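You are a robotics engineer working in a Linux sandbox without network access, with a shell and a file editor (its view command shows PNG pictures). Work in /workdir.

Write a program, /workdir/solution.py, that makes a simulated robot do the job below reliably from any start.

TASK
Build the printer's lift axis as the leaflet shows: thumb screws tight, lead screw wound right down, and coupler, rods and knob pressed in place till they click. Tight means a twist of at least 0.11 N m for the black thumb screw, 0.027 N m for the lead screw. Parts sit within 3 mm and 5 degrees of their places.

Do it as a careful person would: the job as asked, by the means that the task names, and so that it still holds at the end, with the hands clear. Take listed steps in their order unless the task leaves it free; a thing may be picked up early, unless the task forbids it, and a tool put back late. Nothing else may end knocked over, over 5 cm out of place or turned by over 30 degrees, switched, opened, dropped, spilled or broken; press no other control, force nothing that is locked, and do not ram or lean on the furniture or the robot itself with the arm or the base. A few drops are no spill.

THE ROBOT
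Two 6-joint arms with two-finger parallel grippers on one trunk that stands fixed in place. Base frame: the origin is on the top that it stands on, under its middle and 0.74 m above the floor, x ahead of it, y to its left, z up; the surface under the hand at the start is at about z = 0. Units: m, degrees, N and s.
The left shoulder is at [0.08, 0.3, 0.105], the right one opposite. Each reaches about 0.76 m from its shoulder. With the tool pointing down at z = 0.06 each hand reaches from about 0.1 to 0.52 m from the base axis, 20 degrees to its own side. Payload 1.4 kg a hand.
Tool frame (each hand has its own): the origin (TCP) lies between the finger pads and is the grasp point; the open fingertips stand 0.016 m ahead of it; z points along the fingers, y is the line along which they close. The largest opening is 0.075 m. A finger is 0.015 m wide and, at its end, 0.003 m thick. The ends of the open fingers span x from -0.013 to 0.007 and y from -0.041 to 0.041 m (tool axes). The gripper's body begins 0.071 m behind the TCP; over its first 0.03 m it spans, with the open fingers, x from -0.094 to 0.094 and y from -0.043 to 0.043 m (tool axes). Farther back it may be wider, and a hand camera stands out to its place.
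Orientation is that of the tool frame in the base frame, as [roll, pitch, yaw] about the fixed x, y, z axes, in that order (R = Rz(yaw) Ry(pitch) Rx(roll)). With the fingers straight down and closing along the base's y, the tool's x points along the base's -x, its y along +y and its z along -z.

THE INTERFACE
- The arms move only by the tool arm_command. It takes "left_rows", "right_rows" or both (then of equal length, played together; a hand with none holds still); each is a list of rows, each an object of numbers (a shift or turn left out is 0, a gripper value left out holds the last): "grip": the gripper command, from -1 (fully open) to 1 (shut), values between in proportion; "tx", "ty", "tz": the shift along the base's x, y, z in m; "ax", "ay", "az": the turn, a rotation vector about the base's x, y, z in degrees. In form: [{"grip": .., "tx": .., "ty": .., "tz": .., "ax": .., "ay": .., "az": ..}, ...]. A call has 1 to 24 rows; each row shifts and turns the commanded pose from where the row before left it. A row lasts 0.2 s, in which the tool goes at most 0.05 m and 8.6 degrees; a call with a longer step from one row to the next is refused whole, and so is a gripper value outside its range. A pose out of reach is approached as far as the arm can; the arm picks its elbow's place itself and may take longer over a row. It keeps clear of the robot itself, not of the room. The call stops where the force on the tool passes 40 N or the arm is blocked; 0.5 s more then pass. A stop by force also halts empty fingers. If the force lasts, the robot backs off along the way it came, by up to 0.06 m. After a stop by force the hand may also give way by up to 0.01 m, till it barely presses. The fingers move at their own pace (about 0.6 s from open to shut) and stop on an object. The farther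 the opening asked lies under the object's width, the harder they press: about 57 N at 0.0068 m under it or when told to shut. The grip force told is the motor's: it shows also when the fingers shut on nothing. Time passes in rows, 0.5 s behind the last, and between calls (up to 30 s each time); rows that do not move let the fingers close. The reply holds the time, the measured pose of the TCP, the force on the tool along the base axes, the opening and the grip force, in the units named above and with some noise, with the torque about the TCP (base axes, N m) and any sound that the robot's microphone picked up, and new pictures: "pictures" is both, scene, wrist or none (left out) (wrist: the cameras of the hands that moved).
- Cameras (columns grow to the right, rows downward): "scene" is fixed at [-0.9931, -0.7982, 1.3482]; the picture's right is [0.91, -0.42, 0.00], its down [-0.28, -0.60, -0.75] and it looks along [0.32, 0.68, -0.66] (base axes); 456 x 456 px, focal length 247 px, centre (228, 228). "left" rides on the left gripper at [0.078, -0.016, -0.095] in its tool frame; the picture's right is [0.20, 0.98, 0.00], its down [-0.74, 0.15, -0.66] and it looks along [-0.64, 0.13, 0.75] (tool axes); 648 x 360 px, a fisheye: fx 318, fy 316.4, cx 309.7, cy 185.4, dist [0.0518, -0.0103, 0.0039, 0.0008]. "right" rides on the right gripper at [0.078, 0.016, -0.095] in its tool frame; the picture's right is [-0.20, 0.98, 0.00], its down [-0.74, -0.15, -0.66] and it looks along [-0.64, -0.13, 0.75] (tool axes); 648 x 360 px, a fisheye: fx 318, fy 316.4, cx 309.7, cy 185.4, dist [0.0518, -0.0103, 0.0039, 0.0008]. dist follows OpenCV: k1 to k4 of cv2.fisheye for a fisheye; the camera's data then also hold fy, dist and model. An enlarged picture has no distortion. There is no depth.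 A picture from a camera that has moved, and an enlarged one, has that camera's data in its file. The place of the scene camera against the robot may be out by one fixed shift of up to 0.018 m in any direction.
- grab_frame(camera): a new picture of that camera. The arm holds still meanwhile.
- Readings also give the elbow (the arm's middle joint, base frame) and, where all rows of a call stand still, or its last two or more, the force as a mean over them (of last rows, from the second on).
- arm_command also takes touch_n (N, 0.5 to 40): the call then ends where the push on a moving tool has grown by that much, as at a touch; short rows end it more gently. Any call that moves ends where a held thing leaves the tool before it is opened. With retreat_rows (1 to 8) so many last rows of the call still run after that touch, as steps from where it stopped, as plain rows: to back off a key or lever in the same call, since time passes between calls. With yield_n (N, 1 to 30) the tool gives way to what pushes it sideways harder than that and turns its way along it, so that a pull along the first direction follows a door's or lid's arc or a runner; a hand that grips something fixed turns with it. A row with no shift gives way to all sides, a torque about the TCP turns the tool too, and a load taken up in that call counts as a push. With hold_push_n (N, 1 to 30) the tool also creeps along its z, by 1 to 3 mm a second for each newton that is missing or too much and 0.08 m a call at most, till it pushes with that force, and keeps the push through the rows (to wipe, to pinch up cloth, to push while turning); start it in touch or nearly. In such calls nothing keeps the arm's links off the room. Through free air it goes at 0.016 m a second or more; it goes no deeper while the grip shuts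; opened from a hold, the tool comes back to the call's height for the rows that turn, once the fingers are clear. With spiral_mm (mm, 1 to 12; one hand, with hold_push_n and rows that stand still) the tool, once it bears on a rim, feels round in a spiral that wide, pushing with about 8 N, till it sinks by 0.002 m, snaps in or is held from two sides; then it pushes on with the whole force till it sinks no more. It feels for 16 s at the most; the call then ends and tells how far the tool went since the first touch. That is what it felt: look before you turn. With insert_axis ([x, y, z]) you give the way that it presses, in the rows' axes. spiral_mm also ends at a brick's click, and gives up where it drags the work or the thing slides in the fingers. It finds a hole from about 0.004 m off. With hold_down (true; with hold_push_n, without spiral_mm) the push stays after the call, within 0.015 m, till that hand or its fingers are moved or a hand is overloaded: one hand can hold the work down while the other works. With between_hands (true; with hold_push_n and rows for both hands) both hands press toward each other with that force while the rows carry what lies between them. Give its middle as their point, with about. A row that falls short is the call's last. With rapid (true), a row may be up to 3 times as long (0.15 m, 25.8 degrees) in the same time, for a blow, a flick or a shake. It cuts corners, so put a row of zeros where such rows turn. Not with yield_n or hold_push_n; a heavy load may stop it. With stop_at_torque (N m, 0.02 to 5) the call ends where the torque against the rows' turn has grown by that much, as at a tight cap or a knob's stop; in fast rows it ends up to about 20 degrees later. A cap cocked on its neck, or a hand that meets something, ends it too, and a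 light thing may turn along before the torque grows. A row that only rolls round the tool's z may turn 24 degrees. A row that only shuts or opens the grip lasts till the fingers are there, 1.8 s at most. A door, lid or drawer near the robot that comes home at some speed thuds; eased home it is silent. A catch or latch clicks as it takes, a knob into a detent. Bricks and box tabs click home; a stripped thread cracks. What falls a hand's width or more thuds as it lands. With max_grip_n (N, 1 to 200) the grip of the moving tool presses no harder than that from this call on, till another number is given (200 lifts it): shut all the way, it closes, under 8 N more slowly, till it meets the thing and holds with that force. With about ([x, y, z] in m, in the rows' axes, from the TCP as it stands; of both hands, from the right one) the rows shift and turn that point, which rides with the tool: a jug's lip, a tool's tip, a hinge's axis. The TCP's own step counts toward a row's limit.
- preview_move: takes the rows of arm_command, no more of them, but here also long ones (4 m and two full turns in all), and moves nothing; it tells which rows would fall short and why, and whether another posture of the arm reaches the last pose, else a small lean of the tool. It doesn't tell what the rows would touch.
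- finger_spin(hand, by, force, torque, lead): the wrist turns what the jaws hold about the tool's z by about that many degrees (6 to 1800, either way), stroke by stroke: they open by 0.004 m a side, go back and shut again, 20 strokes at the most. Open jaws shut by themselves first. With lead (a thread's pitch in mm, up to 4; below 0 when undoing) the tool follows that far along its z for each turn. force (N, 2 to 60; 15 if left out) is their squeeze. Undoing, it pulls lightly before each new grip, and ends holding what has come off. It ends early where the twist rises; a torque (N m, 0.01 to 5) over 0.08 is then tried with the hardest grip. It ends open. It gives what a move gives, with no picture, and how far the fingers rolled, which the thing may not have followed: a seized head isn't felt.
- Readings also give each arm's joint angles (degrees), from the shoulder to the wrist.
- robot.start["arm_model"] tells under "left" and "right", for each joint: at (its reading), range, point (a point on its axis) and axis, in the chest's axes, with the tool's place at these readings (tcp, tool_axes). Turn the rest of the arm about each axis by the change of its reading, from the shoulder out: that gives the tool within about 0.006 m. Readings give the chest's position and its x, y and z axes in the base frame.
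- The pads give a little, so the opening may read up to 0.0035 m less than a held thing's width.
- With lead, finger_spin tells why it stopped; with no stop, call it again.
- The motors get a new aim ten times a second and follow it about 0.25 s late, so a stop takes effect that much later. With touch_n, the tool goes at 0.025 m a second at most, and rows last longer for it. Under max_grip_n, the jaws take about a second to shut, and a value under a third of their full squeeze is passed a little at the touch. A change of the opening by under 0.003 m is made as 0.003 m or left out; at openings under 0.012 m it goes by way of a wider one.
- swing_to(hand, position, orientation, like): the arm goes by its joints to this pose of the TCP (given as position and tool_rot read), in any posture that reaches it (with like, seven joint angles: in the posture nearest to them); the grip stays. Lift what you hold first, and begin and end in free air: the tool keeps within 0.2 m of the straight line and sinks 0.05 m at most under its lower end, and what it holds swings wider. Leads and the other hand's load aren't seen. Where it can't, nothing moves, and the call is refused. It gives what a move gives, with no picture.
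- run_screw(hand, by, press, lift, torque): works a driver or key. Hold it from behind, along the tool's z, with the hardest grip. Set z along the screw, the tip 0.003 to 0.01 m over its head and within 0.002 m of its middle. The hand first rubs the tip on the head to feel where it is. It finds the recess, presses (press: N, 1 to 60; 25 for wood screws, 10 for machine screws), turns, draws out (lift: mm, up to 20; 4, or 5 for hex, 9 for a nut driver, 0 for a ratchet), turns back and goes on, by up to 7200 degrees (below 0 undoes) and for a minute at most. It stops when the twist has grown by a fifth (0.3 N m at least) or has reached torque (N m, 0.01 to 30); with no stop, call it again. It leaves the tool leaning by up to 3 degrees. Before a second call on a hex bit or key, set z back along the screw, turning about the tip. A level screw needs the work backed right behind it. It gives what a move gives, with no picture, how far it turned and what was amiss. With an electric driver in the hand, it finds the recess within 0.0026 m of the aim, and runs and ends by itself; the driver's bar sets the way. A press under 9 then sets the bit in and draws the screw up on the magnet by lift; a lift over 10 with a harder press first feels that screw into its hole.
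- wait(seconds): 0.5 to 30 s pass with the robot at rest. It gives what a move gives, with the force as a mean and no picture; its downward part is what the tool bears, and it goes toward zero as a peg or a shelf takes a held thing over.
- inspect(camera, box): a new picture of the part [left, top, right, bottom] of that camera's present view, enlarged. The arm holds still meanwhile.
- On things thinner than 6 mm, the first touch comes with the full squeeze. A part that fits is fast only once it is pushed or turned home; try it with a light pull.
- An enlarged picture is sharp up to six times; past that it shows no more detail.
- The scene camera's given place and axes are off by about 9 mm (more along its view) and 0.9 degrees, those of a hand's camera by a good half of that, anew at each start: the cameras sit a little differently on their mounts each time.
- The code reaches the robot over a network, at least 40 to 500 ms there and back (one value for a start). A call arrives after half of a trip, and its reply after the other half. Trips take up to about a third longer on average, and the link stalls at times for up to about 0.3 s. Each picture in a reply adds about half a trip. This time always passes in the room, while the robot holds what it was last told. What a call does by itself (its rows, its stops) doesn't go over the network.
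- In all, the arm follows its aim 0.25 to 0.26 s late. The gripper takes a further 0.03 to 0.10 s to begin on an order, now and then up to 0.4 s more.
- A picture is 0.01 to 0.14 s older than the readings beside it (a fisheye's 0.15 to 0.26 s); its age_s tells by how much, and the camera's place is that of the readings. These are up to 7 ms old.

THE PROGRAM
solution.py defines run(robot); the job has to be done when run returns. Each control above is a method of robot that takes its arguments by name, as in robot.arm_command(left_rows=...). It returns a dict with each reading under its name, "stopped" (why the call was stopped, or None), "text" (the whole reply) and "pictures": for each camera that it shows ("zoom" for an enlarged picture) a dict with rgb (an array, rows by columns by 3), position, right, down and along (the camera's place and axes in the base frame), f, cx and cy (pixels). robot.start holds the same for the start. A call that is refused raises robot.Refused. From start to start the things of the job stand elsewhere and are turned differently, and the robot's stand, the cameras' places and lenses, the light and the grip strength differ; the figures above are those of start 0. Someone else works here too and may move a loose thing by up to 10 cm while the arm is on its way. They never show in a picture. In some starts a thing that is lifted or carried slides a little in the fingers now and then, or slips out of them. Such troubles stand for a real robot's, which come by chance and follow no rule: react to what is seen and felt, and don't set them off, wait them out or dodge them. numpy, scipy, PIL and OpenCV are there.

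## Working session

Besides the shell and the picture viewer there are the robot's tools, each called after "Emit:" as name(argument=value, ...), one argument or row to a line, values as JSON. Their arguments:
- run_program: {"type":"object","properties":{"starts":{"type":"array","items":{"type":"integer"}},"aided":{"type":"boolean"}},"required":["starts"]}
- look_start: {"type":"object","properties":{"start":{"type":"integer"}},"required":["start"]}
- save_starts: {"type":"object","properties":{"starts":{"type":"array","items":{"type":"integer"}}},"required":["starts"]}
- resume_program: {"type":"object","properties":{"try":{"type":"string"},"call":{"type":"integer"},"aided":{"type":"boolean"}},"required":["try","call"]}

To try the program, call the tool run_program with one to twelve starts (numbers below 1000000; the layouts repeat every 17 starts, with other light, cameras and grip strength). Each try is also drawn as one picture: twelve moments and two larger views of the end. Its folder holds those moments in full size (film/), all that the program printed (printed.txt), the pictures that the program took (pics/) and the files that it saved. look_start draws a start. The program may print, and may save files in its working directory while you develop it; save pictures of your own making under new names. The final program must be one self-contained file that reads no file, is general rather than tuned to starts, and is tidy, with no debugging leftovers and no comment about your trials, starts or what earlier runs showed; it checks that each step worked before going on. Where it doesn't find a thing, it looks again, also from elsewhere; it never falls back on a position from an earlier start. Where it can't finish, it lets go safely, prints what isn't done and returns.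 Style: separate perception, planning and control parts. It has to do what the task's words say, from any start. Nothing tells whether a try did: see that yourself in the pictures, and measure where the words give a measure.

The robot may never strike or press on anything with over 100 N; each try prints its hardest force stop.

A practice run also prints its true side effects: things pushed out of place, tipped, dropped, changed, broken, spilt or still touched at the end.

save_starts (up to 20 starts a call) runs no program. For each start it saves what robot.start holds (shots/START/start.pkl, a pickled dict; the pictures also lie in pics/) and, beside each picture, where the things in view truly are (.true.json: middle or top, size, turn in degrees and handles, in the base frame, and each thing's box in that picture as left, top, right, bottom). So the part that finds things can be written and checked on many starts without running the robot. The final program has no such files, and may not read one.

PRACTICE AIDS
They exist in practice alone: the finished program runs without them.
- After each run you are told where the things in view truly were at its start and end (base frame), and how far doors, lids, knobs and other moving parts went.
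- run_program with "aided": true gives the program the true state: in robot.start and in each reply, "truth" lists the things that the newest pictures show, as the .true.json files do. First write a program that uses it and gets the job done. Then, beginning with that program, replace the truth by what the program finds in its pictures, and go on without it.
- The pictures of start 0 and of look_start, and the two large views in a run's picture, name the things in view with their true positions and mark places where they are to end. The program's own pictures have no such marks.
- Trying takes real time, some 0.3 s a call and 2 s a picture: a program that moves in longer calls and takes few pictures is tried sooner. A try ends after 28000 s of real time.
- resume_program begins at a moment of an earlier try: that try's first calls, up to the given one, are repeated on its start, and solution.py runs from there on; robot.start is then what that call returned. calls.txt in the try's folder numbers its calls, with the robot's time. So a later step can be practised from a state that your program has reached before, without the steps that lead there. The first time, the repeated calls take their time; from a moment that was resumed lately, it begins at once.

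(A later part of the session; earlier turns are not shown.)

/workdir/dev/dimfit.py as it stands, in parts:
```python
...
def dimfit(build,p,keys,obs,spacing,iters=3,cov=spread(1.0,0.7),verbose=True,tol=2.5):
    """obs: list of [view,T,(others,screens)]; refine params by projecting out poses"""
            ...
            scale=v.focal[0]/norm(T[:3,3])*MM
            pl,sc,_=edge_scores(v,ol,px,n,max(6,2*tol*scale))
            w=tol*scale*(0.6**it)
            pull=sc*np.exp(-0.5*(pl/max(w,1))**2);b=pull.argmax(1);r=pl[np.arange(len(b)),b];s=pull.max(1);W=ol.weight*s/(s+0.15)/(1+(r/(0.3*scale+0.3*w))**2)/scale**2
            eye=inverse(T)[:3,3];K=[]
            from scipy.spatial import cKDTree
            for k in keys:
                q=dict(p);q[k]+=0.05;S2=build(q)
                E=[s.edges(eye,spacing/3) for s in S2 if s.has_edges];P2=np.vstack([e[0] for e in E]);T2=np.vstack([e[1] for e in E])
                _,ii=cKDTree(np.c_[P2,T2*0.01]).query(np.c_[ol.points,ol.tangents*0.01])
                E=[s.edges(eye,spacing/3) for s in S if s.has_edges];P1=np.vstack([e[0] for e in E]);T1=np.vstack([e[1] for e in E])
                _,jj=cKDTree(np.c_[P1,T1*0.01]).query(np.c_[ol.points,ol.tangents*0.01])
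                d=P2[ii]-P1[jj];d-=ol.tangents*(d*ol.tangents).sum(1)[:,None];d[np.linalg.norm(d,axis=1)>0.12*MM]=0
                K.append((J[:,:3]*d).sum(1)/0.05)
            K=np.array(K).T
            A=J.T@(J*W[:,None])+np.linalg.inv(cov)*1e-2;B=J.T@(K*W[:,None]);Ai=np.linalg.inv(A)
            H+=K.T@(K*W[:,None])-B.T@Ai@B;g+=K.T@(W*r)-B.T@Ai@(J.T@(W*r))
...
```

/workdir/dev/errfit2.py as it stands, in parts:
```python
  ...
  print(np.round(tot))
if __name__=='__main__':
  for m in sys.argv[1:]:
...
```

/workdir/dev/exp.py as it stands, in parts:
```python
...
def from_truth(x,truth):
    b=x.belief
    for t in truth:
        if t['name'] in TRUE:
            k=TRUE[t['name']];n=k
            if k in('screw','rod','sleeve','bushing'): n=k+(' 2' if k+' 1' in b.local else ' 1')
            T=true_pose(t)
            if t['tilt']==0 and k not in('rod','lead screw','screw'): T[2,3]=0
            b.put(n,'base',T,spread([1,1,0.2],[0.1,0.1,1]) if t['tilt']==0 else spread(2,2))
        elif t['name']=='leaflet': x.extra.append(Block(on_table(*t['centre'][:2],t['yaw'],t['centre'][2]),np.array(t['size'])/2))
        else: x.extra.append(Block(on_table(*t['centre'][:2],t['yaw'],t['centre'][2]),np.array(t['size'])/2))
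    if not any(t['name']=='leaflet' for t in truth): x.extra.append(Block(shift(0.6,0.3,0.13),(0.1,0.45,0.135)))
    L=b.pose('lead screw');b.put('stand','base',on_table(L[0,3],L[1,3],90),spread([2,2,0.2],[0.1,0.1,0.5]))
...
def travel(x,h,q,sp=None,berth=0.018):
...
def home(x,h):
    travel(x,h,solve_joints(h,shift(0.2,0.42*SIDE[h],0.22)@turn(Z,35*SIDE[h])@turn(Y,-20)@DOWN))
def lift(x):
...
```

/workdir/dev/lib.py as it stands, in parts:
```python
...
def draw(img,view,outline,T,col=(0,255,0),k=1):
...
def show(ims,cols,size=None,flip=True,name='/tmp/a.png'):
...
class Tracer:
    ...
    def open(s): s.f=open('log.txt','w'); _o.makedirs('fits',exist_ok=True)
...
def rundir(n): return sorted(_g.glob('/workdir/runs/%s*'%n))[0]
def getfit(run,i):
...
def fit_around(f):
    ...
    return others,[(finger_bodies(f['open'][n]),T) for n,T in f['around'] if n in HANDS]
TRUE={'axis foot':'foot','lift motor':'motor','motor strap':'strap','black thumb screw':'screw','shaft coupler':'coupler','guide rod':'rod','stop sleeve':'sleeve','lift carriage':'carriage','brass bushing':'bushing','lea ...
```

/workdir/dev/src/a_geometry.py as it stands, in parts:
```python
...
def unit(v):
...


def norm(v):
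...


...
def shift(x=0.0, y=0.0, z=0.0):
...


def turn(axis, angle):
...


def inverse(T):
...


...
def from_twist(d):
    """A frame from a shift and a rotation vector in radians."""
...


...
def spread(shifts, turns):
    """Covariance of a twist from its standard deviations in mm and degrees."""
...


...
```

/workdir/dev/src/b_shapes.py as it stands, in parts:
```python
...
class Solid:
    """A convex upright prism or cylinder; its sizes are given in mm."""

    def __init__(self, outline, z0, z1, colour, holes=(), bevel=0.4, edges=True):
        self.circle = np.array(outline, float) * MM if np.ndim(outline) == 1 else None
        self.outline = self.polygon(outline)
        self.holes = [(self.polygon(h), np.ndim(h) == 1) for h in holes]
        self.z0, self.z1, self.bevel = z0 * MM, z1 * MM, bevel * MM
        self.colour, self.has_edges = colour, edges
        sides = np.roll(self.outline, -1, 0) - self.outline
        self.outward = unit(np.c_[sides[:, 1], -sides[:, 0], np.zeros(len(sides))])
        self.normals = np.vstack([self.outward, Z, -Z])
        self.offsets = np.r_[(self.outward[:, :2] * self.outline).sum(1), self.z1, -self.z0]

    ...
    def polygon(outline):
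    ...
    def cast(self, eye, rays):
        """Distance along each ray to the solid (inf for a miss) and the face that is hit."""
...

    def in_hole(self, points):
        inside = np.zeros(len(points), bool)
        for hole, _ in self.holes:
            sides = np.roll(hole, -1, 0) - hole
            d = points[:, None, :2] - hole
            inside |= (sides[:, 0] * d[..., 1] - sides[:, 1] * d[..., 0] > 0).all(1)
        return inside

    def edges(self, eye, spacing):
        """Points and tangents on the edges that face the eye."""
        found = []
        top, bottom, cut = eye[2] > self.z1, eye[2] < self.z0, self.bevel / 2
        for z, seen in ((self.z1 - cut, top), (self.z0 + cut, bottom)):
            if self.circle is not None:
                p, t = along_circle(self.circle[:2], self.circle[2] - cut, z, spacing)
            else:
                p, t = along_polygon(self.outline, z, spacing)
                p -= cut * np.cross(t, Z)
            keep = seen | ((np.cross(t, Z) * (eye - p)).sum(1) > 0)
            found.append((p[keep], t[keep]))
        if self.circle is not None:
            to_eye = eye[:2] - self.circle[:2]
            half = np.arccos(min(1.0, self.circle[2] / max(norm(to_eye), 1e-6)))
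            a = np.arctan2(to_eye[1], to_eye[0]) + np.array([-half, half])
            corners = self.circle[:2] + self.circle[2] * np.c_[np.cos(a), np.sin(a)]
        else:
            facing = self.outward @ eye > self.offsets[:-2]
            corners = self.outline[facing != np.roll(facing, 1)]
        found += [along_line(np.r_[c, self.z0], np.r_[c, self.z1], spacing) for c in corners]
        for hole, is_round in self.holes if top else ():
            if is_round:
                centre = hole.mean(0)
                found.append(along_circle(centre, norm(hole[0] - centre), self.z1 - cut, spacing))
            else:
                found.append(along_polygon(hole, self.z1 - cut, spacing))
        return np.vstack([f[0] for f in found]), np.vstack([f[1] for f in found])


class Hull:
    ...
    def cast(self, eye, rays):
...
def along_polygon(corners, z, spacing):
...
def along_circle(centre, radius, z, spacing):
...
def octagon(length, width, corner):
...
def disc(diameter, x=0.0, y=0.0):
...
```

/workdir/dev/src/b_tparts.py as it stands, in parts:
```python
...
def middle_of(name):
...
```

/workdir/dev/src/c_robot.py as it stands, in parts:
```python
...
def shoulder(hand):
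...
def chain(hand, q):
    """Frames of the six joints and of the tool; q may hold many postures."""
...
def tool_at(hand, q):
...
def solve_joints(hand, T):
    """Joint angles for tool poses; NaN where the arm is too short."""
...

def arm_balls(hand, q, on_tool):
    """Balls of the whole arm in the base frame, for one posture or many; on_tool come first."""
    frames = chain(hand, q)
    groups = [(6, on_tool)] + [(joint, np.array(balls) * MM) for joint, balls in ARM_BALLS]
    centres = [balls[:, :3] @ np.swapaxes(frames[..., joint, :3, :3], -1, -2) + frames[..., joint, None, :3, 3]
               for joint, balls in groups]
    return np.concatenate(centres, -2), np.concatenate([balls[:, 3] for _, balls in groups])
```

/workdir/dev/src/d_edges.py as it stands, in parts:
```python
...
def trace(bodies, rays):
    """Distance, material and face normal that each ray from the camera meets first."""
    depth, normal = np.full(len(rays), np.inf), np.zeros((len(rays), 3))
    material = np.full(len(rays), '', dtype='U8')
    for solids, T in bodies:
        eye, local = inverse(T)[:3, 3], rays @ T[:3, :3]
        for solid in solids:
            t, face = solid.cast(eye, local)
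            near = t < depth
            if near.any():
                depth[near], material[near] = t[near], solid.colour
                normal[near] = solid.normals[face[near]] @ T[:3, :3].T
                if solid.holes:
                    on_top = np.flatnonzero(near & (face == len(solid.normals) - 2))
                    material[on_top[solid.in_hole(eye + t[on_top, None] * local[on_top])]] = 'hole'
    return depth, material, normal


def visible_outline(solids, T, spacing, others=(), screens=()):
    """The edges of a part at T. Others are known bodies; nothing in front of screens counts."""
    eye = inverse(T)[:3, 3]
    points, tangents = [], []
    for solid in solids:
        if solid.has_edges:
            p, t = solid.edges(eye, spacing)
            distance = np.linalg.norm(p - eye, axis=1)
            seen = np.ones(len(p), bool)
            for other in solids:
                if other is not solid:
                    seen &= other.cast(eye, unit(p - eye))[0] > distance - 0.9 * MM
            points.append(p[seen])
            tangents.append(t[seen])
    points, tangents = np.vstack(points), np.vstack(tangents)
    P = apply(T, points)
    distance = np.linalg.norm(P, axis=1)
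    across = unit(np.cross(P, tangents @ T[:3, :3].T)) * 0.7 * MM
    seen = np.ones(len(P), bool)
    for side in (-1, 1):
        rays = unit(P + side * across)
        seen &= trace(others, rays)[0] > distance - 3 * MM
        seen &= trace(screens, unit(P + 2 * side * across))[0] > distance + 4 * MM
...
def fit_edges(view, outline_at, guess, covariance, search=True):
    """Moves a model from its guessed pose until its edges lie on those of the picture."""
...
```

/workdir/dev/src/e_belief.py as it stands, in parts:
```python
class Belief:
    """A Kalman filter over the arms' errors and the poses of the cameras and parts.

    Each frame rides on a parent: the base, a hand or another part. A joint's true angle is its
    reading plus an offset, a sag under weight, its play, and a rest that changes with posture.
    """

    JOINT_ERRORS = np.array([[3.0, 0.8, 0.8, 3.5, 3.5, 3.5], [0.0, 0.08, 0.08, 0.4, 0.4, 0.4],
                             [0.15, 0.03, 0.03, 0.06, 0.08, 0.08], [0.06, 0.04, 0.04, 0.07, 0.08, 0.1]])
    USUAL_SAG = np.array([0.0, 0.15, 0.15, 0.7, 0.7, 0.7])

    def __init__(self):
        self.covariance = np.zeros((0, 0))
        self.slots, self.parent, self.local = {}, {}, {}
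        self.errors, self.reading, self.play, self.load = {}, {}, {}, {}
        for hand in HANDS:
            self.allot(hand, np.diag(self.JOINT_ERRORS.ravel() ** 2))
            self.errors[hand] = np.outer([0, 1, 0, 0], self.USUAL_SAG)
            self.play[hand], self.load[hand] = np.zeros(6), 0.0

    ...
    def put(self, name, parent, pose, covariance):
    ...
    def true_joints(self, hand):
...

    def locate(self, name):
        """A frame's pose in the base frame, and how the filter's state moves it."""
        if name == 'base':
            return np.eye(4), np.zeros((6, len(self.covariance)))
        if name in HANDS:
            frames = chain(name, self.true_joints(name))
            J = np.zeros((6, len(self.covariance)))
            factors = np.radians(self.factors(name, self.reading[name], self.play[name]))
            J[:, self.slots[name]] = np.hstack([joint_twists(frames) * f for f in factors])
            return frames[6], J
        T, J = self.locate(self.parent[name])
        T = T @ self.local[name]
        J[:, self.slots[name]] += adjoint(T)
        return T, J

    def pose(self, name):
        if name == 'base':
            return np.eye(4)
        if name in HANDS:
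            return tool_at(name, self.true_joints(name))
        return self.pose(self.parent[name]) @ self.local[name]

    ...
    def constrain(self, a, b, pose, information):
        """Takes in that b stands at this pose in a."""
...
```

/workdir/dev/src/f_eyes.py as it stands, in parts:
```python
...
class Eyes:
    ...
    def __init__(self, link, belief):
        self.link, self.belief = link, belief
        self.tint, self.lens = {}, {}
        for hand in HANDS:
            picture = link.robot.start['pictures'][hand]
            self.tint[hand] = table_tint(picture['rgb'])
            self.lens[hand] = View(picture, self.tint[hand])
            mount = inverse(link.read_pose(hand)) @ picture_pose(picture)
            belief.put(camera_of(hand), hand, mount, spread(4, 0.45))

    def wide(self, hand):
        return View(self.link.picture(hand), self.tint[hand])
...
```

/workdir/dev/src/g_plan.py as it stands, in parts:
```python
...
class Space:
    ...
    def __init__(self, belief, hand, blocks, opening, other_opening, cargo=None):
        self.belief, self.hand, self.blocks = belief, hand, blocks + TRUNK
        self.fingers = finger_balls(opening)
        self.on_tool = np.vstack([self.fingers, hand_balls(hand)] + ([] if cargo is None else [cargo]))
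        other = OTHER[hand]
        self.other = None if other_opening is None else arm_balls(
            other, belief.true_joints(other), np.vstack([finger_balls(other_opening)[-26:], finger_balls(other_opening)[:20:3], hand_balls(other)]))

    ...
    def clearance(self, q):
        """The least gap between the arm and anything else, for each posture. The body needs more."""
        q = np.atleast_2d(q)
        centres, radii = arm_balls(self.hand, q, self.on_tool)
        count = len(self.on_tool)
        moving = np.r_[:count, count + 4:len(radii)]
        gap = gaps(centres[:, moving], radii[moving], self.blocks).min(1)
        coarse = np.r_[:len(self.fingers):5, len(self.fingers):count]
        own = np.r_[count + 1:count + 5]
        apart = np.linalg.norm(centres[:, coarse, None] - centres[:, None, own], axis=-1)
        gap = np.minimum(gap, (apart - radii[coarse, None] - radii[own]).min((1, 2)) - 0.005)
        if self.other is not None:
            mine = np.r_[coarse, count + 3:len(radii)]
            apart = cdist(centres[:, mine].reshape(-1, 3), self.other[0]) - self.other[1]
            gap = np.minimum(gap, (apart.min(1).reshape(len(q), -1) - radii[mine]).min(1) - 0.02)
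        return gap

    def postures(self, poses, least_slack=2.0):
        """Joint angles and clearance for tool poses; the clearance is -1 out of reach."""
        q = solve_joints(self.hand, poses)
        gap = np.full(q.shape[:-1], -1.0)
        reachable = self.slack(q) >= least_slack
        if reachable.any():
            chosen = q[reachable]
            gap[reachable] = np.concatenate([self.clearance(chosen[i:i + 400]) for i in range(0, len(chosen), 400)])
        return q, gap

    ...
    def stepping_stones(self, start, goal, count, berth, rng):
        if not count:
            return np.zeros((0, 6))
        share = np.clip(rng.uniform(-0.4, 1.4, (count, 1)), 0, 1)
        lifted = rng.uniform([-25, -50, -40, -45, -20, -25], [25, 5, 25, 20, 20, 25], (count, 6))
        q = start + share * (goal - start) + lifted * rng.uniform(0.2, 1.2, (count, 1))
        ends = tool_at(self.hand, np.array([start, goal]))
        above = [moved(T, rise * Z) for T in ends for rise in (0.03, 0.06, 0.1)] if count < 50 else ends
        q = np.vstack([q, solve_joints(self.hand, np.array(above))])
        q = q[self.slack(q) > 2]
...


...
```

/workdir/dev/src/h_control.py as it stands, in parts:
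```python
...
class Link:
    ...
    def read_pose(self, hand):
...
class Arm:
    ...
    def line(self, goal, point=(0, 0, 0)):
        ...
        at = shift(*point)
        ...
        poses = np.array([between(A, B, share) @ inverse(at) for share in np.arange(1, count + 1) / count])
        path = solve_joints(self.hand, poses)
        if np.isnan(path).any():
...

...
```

View /tmp/a.png

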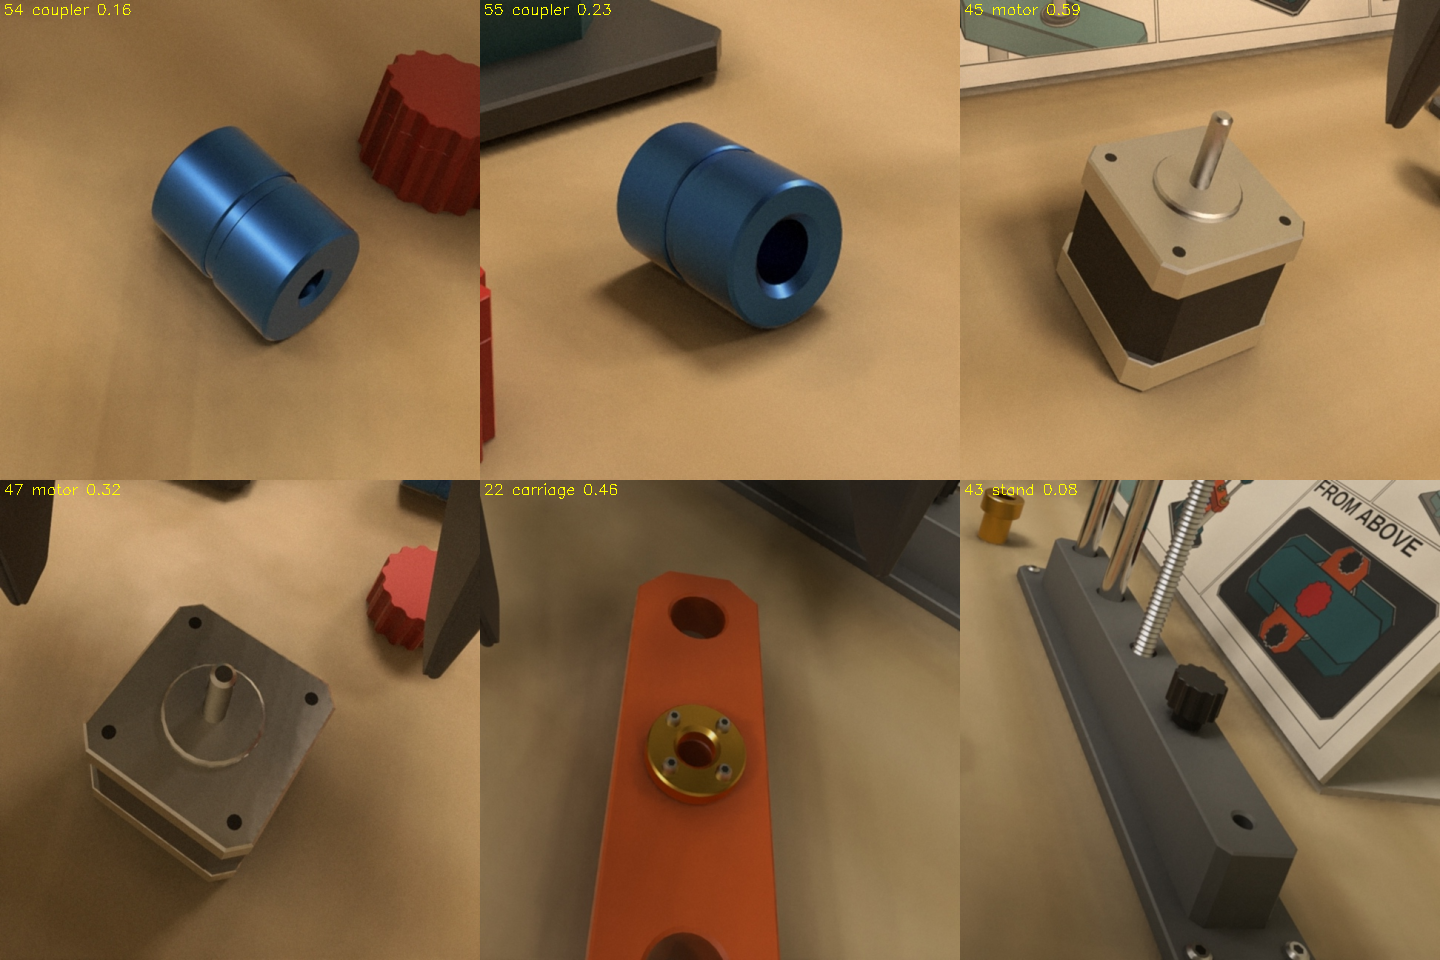

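```bash
cd /workdir/dev; cat > ed.py <<'E'
def sub(f,*pairs):
    p='/workdir/dev/'+(f if '/' in f or not f[1]=='_' else 'src/'+f);s=open(p).read()
    for a,b in zip(pairs[::2],pairs[1::2]):
        assert s.count(a)==1,(s.count(a),a)
        s=s.replace(a,b)
    open(p,'w').write(s)
def cut(f,a,b,new):
    p='/workdir/dev/'+(f if '/' in f or not f[1]=='_' else 'src/'+f);s=open(p).read()
    assert s.count(a)==1,(s.count(a),a)
    i=s.index(a);j=s.index(b,i+1) if b else len(s);open(p,'w').write(s[:i]+new+s[j:])
E
python3 - <<'E'
from ed import *
sub('c_robot.py','''def arm_balls(hand, q, on_tool):
    """Balls of the whole arm in the base frame, for one posture or many; on_tool come first."""
    frames = chain(hand, q)
''','''def arm_balls(frames, on_tool):
    """Balls of the whole arm at these frames, for one posture or many; on_tool come first."""
''')
sub('e_belief.py','''    Each frame rides on a parent: the base, a hand or another part. A joint's true angle is its
    reading plus an offset, a sag under weight, its play, and a rest that changes with posture.
''','''    Each frame rides on a parent: the base, a hand or another part. An arm's stand is a little
    off its place, and a joint's true angle is its reading plus an offset, a sag under weight,
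    its play, and a rest that changes with posture.
''',
'''[[3.0, 0.8, 0.8, 3.5, 3.5, 3.5], [0.0, 0.08, 0.08, 0.4, 0.4, 0.4],
                             [0.15, 0.03, 0.03, 0.06, 0.08, 0.08], [0.06, 0.04, 0.04, 0.07, 0.08, 0.1]])
    USUAL_SAG = np.array([0.0, 0.15, 0.15, 0.7, 0.7, 0.7])''','''[[1.5, 0.6, 0.6, 3.5, 3.5, 3.5], [0.0, 0.04, 0.06, 0.3, 0.4, 0.3],
                             [0.06, 0.03, 0.03, 0.05, 0.06, 0.06], [0.06, 0.04, 0.04, 0.07, 0.08, 0.1]])
    USUAL_ERRORS = np.array([np.zeros(6), [0.0, 0.06, 0.06, 0.45, 0.6, 0.2],
                             [-0.13, -0.02, -0.01, -0.02, -0.03, -0.05], np.zeros(6)])''',
'''            self.errors[hand] = np.outer([0, 1, 0, 0], self.USUAL_SAG)
''','''            self.errors[hand] = self.USUAL_ERRORS.copy()
            self.put(hand + ' stand', 'base', shift(*shoulder(hand)) @ turn(Y, -0.7), spread([16, 6, 6], [0.6, 0.7, 0.1]))
''',
'''    def locate(self, name):''','''    def stand(self, hand):
        """Carries the arm from its drawn place to its true one."""
        return self.local[hand + ' stand'] @ shift(*-shoulder(hand))

    def frames(self, hand, q):
        return self.stand(hand) @ chain(hand, q)

    def solve(self, hand, poses):
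        return solve_joints(hand, inverse(self.stand(hand)) @ poses)

    def locate(self, name):''',
'''            frames = chain(name, self.true_joints(name))
            J = np.zeros((6, len(self.covariance)))
''','''            frames, J = self.frames(name, self.true_joints(name)), self.locate(name + ' stand')[1]
''',
"return tool_at(name, self.true_joints(name))","return self.frames(name, self.true_joints(name))[6]")
sub('g_plan.py',"other, belief.true_joints(other), np","belief.frames(other, belief.true_joints(other)), np",
"arm_balls(self.hand, q, self.on_tool)","arm_balls(self.belief.frames(self.hand, q), self.on_tool)",
"q = solve_joints(self.hand, poses)","q = self.belief.solve(self.hand, poses)",
"ends = tool_at(self.hand, np.array([start, goal]))","ends = self.belief.frames(self.hand, np.array([start, goal]))[:, 6]",
"solve_joints(self.hand, np.array(above))","self.belief.solve(self.hand, np.array(above))")
sub('h_control.py',"path = solve_joints(self.hand, poses)","path = self.belief.solve(self.hand, poses)")
sub('f_eyes.py',"spread(4, 0.45))\n","spread(4, 0.45))\n            belief.constrain('base', hand, link.read_pose(hand), np.linalg.inv(spread(9, 90)))\n")
sub('exp.py',"travel(x,h,solve_joints(h,shift","travel(x,h,x.belief.solve(h,shift")
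sub('b_shapes.py',"holes=(), bevel=0.4, edges=True):","holes=(), under=(), bevel=0.4):",
"self.holes = [(self.polygon(h), np.ndim(h) == 1) for h in holes]","self.holes = [(self.polygon(h), np.ndim(h) == 1, on_top) for on_top, these in ((True, holes), (False, under))\n                      for h in these]",
"self.colour, self.has_edges = colour, edges","self.colour = colour",
'''    def in_hole(self, points):
        inside = np.zeros(len(points), bool)
        for hole, _ in self.holes:
''','''    def in_hole(self, points, faces):
        inside = np.zeros(len(points), bool)
        for hole, _, on_top in self.holes:
''',"> 0).all(1)\n        return inside","> 0).all(1) & (\n                faces == len(self.normals) - 1 - on_top)\n        return inside",
'''        for hole, is_round in self.holes if top else ():
            if is_round:
                centre = hole.mean(0)
                found.append(along_circle(centre, norm(hole[0] - centre), self.z1 - cut, spacing))
            else:
                found.append(along_polygon(hole, self.z1 - cut, spacing))
''','''        for hole, is_round, on_top in self.holes:
            if top if on_top else bottom:
                z, centre = self.z1 - cut if on_top else self.z0 + cut, hole.mean(0)
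                found.append(along_circle(centre, norm(hole[0] - centre), z, spacing) if is_round
                             else along_polygon(hole, z, spacing))
''')
sub('d_edges.py','''                    on_top = np.flatnonzero(near & (face == len(solid.normals) - 2))
                    material[on_top[solid.in_hole(eye + t[on_top, None] * local[on_top])]] = 'hole'
''','''                    flat = np.flatnonzero(near & (face >= len(solid.normals) - 2))
                    material[flat[solid.in_hole(eye + t[flat, None] * local[flat], face[flat])]] = 'hole'
''','''        if solid.has_edges:
            p, t = solid.edges(eye, spacing)
            distance = np.linalg.norm(p - eye, axis=1)
            seen = np.ones(len(p), bool)
            for other in solids:
                if other is not solid:
                    seen &= other.cast(eye, unit(p - eye))[0] > distance - 0.9 * MM
            points.append(p[seen])
            tangents.append(t[seen])
''','''        p, t = solid.edges(eye, spacing)
        distance = np.linalg.norm(p - eye, axis=1)
        seen = np.ones(len(p), bool)
        for other in solids:
            if other is not solid:
                seen &= other.cast(eye, unit(p - eye))[0] > distance - 0.9 * MM
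        points.append(p[seen])
        tangents.append(t[seen])
''')
E
sed -i 's/ if s.has_edges\]/]/g' dimfit.py
cat > dims2.py <<'E'
from dimfit import *
import glob
def gather(kind,runs,S,alts=(np.eye(4),),cov=spread(6,[0.7,0.7,2]),least=0.3,tries=6):
    obs=[]
    for run in runs:
        for l in open(rundir(run)+'/log.txt'):
            w=l.split()
            if len(w)>4 and w[2].startswith('fit#') and ' '.join(w[4:w.index('sup')]).rstrip(' 12')==kind:
                f=getfit(run,w[2][4:]);best=None;ar=fit_around(f);ar=([o for o in ar[0] if kind in('rod','lead screw','screw') and o[0] is SHAPES['stand']],ar[1]) if run.startswith('010') else ar
                for A in alts:
                  for tr in range(tries):
                    G=f['guess']@A@from_twist(np.random.default_rng(tr).normal(size=6)*[.005,.005,.003,0,0,0.01]*(tr>0))
                    r=fit_edges(f['view'],lambda T:visible_outline(S,T,0.002,*ar),G,cov)
                    if best is None or r.support>best.support: best=r
                    if best.support>0.75: break
                if best.support>least: obs.append([f['view'],best.pose,ar,best.support])
    print(kind,np.round([o[3] for o in obs],2));return obs
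def about(kind,T): m=middle_of(kind);return shift(*m)@T@shift(*-m)
M={}
M['motor']=(lambda p:[Solid(octagon(42,42,p['c']),0,p['a'],'alloy'),Solid(octagon(p['w'],p['w'],p['c2']),p['a'],p['b'],'dark'),Solid(octagon(42,42,p['c']),p['b'],p['t'],'alloy',holes=[disc(3,x,y) for x in(-15.5,15.5) for y in(-15.5,15.5)]),Solid(disc(p['d']),p['t'],p['e'],'alloy'),Solid(disc(5),p['e'],60,'steel')],dict(c=4,a=8,w=41,c2=6,b=30,t=38,d=22,e=40))
M['strap']=(lambda p:[Solid(octagon(34,78,p['c']),0,p['t'],'orange',bevel=.7,holes=[disc(p['d']),disc(p['h'],0,31),disc(p['h'],0,-31)])],dict(c=7,t=8,d=24,h=6))
M['sleeve']=(lambda p:[Solid(disc(p['d']),0,60,'white',holes=[disc(p['h'])])],dict(d=20,h=12))
M['carriage']=(lambda p:[Solid(octagon(116,34,p['c']),0,p['t'],'orange',bevel=.7,holes=[disc(p['h'],42),disc(p['h'],-42)]),Solid(disc(p['d']),p['t'],p['e'],'gold',holes=[disc(p['k'])])],dict(c=8,t=16,h=16,d=22,e=20,k=11))
M['bushing']=(lambda p:[Solid(disc(p['d']),0,p['a'],'gold'),Solid(disc(21),p['a'],24,'gold',holes=[disc(p['h'])])],dict(d=16,a=16,h=12))
M['top block']=(lambda p:[Solid(octagon(116,34,p['c']),0,p['t'],'teal',bevel=.7),Solid(disc(p['d']),p['t'],p['e'],'steel',holes=[disc(p['k'])])],dict(c=8,t=17,d=22,e=18,k=8))
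M['knob']=(lambda p:[Solid(disc(p['d']),0,17,'red')],dict(d=25.5))
M['coupler']=(lambda p:[Solid(disc(19),0,p['l'],'blue',bevel=.8,holes=[disc(p['h'])],under=[disc(p['k'])])],dict(l=25,h=11,k=7))
if __name__=='__main__':
  ims=[]
  for kind in sys.argv[1:]:
    build,p=M[kind];kw={}
    if kind=='coupler': kw=dict(alts=[about(kind,turn(X,a)) for a in(90,-90)],cov=spread(5,[6,1,1]))
    obs=gather(kind,['010_start3','010_start8'],build(p),**kw)
    dimfit(build,p,list(p),obs,0.0015,iters=4,tol=1.5,verbose=False);print(kind,{k:round(v,2) for k,v in p.items()})
    for o in obs[:2]: ims.append(draw(o[0].rgb.copy(),o[0],visible_outline(build(p),o[1],0.002,*o[2]),o[1]))
  show(ims,6,300)
E
time python3 dims2.py motor strap sleeve carriage bushing 'top block' knob coupler
```

```text
motor [0.88 0.8  0.86 0.84 0.92 0.76]
motor {'c': 3.83, 'a': 8.69, 'w': 41.87, 'c2': 6.08, 'b': 29.62, 't': 38.16, 'd': 22.97, 'e': 39.74}
strap [0.88 0.88 0.89 0.86 0.83 0.94]
strap {'c': 7.09, 't': 8.36, 'd': 22.26, 'h': 5.03}
sleeve [0.96 0.93 0.96 0.88 0.87 0.96 0.88 0.96 0.88]
sleeve {'d': 20.04, 'h': 11.79}
carriage [0.82 0.88 0.8  0.87 0.77 0.79]
carriage {'c': 8.14, 't': 16.12, 'h': 14.8, 'd': 21.39, 'e': 20.33, 'k': 10.34}
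bushing [0.75 0.87 0.81 0.78 0.79 0.81 0.86 0.91 0.78]
bushing {'d': 14.8, 'a': 14.78, 'h': 11.68}
top block [0.59 0.48 0.59 0.61 0.62]
top block {'c': 8.34, 't': 17.48, 'd': 22.16, 'e': 18.95, 'k': 8.59}
knob [0.92 0.75 0.75 0.95 0.93 0.83]
knob {'d': 25.61}
coupler [0.36 0.4  0.42 0.38 0.59]
coupler {'l': 25.1, 'h': 10.91, 'k': 5.76}
real	0m8.852s
user	0m12.610s
sys	0m0.128s
```

View /tmp/a.png

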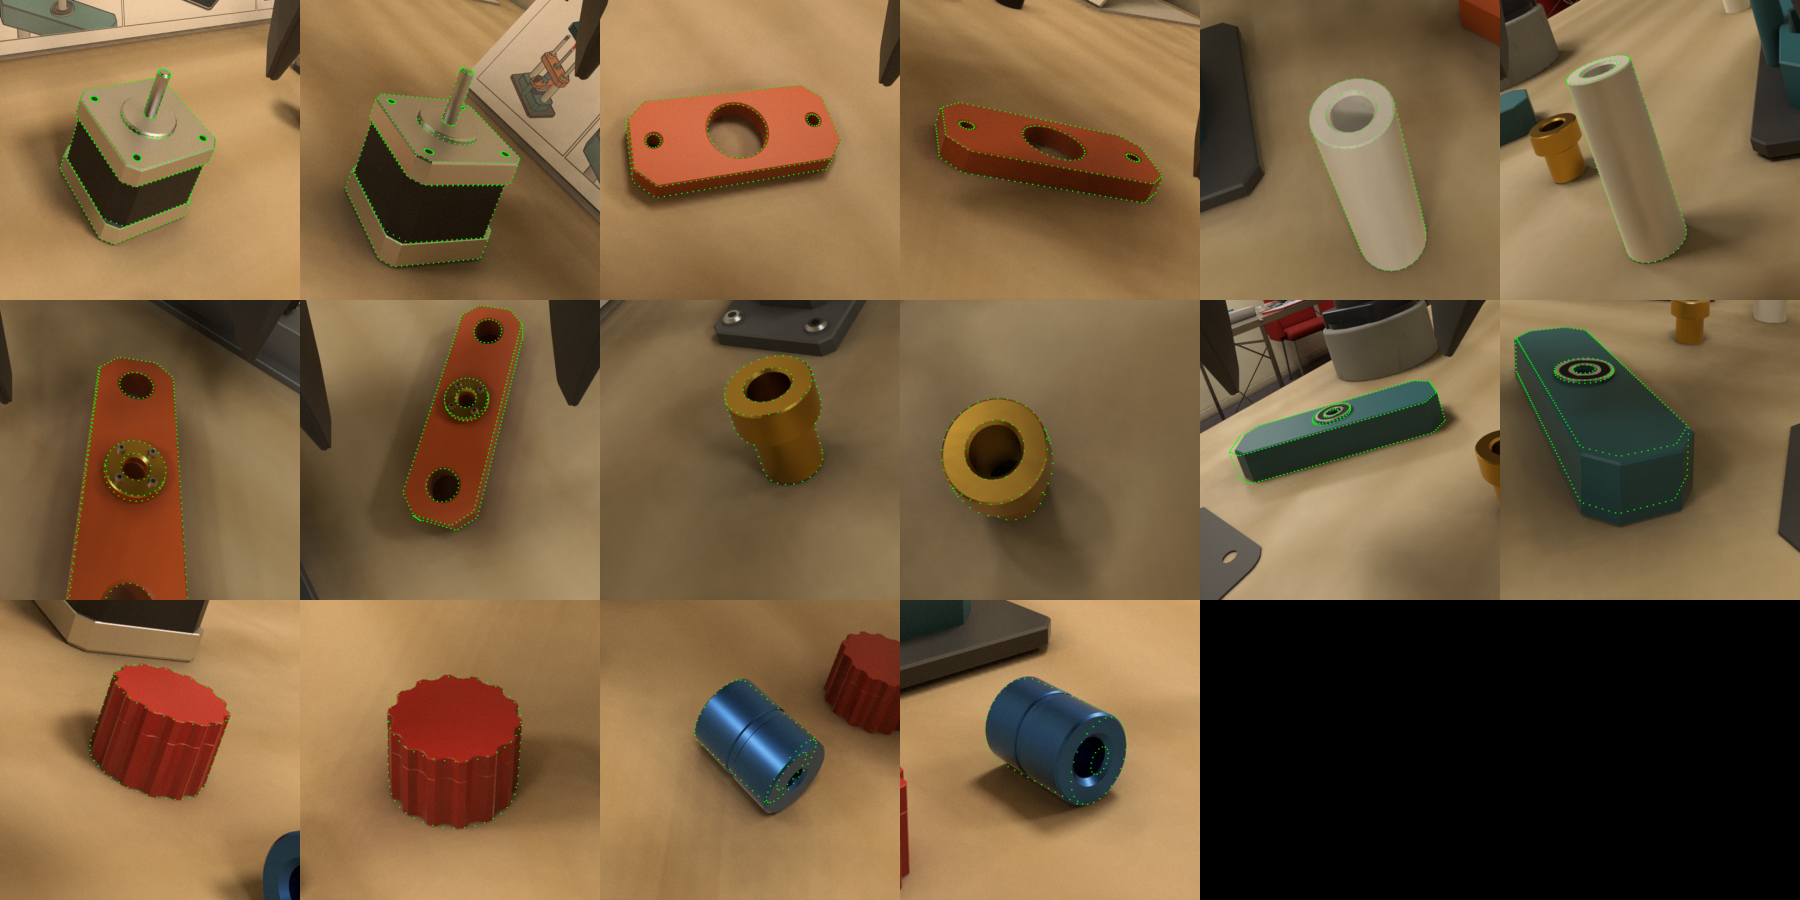

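```bash
cd /workdir/dev; python3 - <<'E'
from ed import *
sub('dims2.py',"M['knob']=","""M['top block']=(lambda p:[Solid(octagon(p['l'],34,p['c']),0,p['t'],'teal',bevel=.7),Solid(disc(p['d']),p['t'],p['e'],'steel',holes=[disc(p['k'])])],dict(l=118,c=8,t=18,d=22,e=18.5,k=8))
M['stand']=(lambda p:[Solid(octagon(p['L'],p['W'],p['C']),0,p['z'],'dark'),Solid(octagon(p['l'],p['w'],p['c']),p['z'],p['t'],'dark',holes=[disc(p['h'],84),disc(p['h'],42),disc(p['g'],0),disc(p['k'],-42),disc(p['k'],-84)])],dict(L=220,W=42,C=5,z=4,l=196,w=24,c=3,t=25,h=13,g=10,k=6.5))
M['screw']=(lambda p:[Solid(disc(p['s']),0,p['a'],'steel'),Solid(disc(p['n']),p['a'],p['b'],'dark'),Solid(disc(p['d']),p['b'],32,'dark')],dict(s=5,a=16,n=10,b=21,d=16.5))
M['rod']=(lambda p:[Solid(disc(10),0,p['a'],'steel'),Solid(disc(p['d']),p['a'],p['b'],'dark'),Solid(disc(10),p['b'],170,'steel')],dict(a=160,b=169,d=10.2))
M['knob']=""","""kw=dict(alts=[about(kind,turn(X,a)) for a in(90,-90)],cov=spread(5,[6,1,1]))""","""kw=dict(alts=[about(kind,turn(X,a)) for a in range(0,360,15)],cov=spread(3,[6,1,1]),tries=1)
    if kind=='screw': kw=dict(alts=[np.eye(4),about(kind,turn(X,180))],cov=spread(6,[4,1,1]),tries=10)
    if kind=='top block': kw=dict(tries=12,cov=spread(6,[1.5,1.5,3]))""")
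E
python3 dims2.py 'top block' coupler stand screw rod
```

```text
top block [0.68 0.5  0.62 0.58 0.58]
top block {'l': 117.01, 'c': 8.21, 't': 18.34, 'd': 22.18, 'e': 19.78, 'k': 8.51}
coupler [0.37 0.65 0.59 0.5  0.57 0.66]
coupler {'l': 25.41, 'h': 10.95, 'k': 7.01}
stand [0.78 0.65 0.69 0.7  0.69 0.72]
stand {'L': 220.32, 'W': 41.68, 'C': 3.71, 'z': 4.5, 'l': 195.86, 'w': 24.89, 'c': 4.27, 't': 25.69, 'h': 11.44, 'g': 9.29, 'k': 5.33}
screw [0.69 0.67 0.77 0.58 0.35 0.61]
screw {'s': 4.77, 'a': 16.27, 'n': 9.76, 'b': 21.05, 'd': 16.62}
rod [0.76 0.71 0.76 0.85 0.83 0.73 0.9  0.8  0.93 0.87 0.93 0.92]
rod {'a': 159.72, 'b': 168.8, 'd': 10.07}
```

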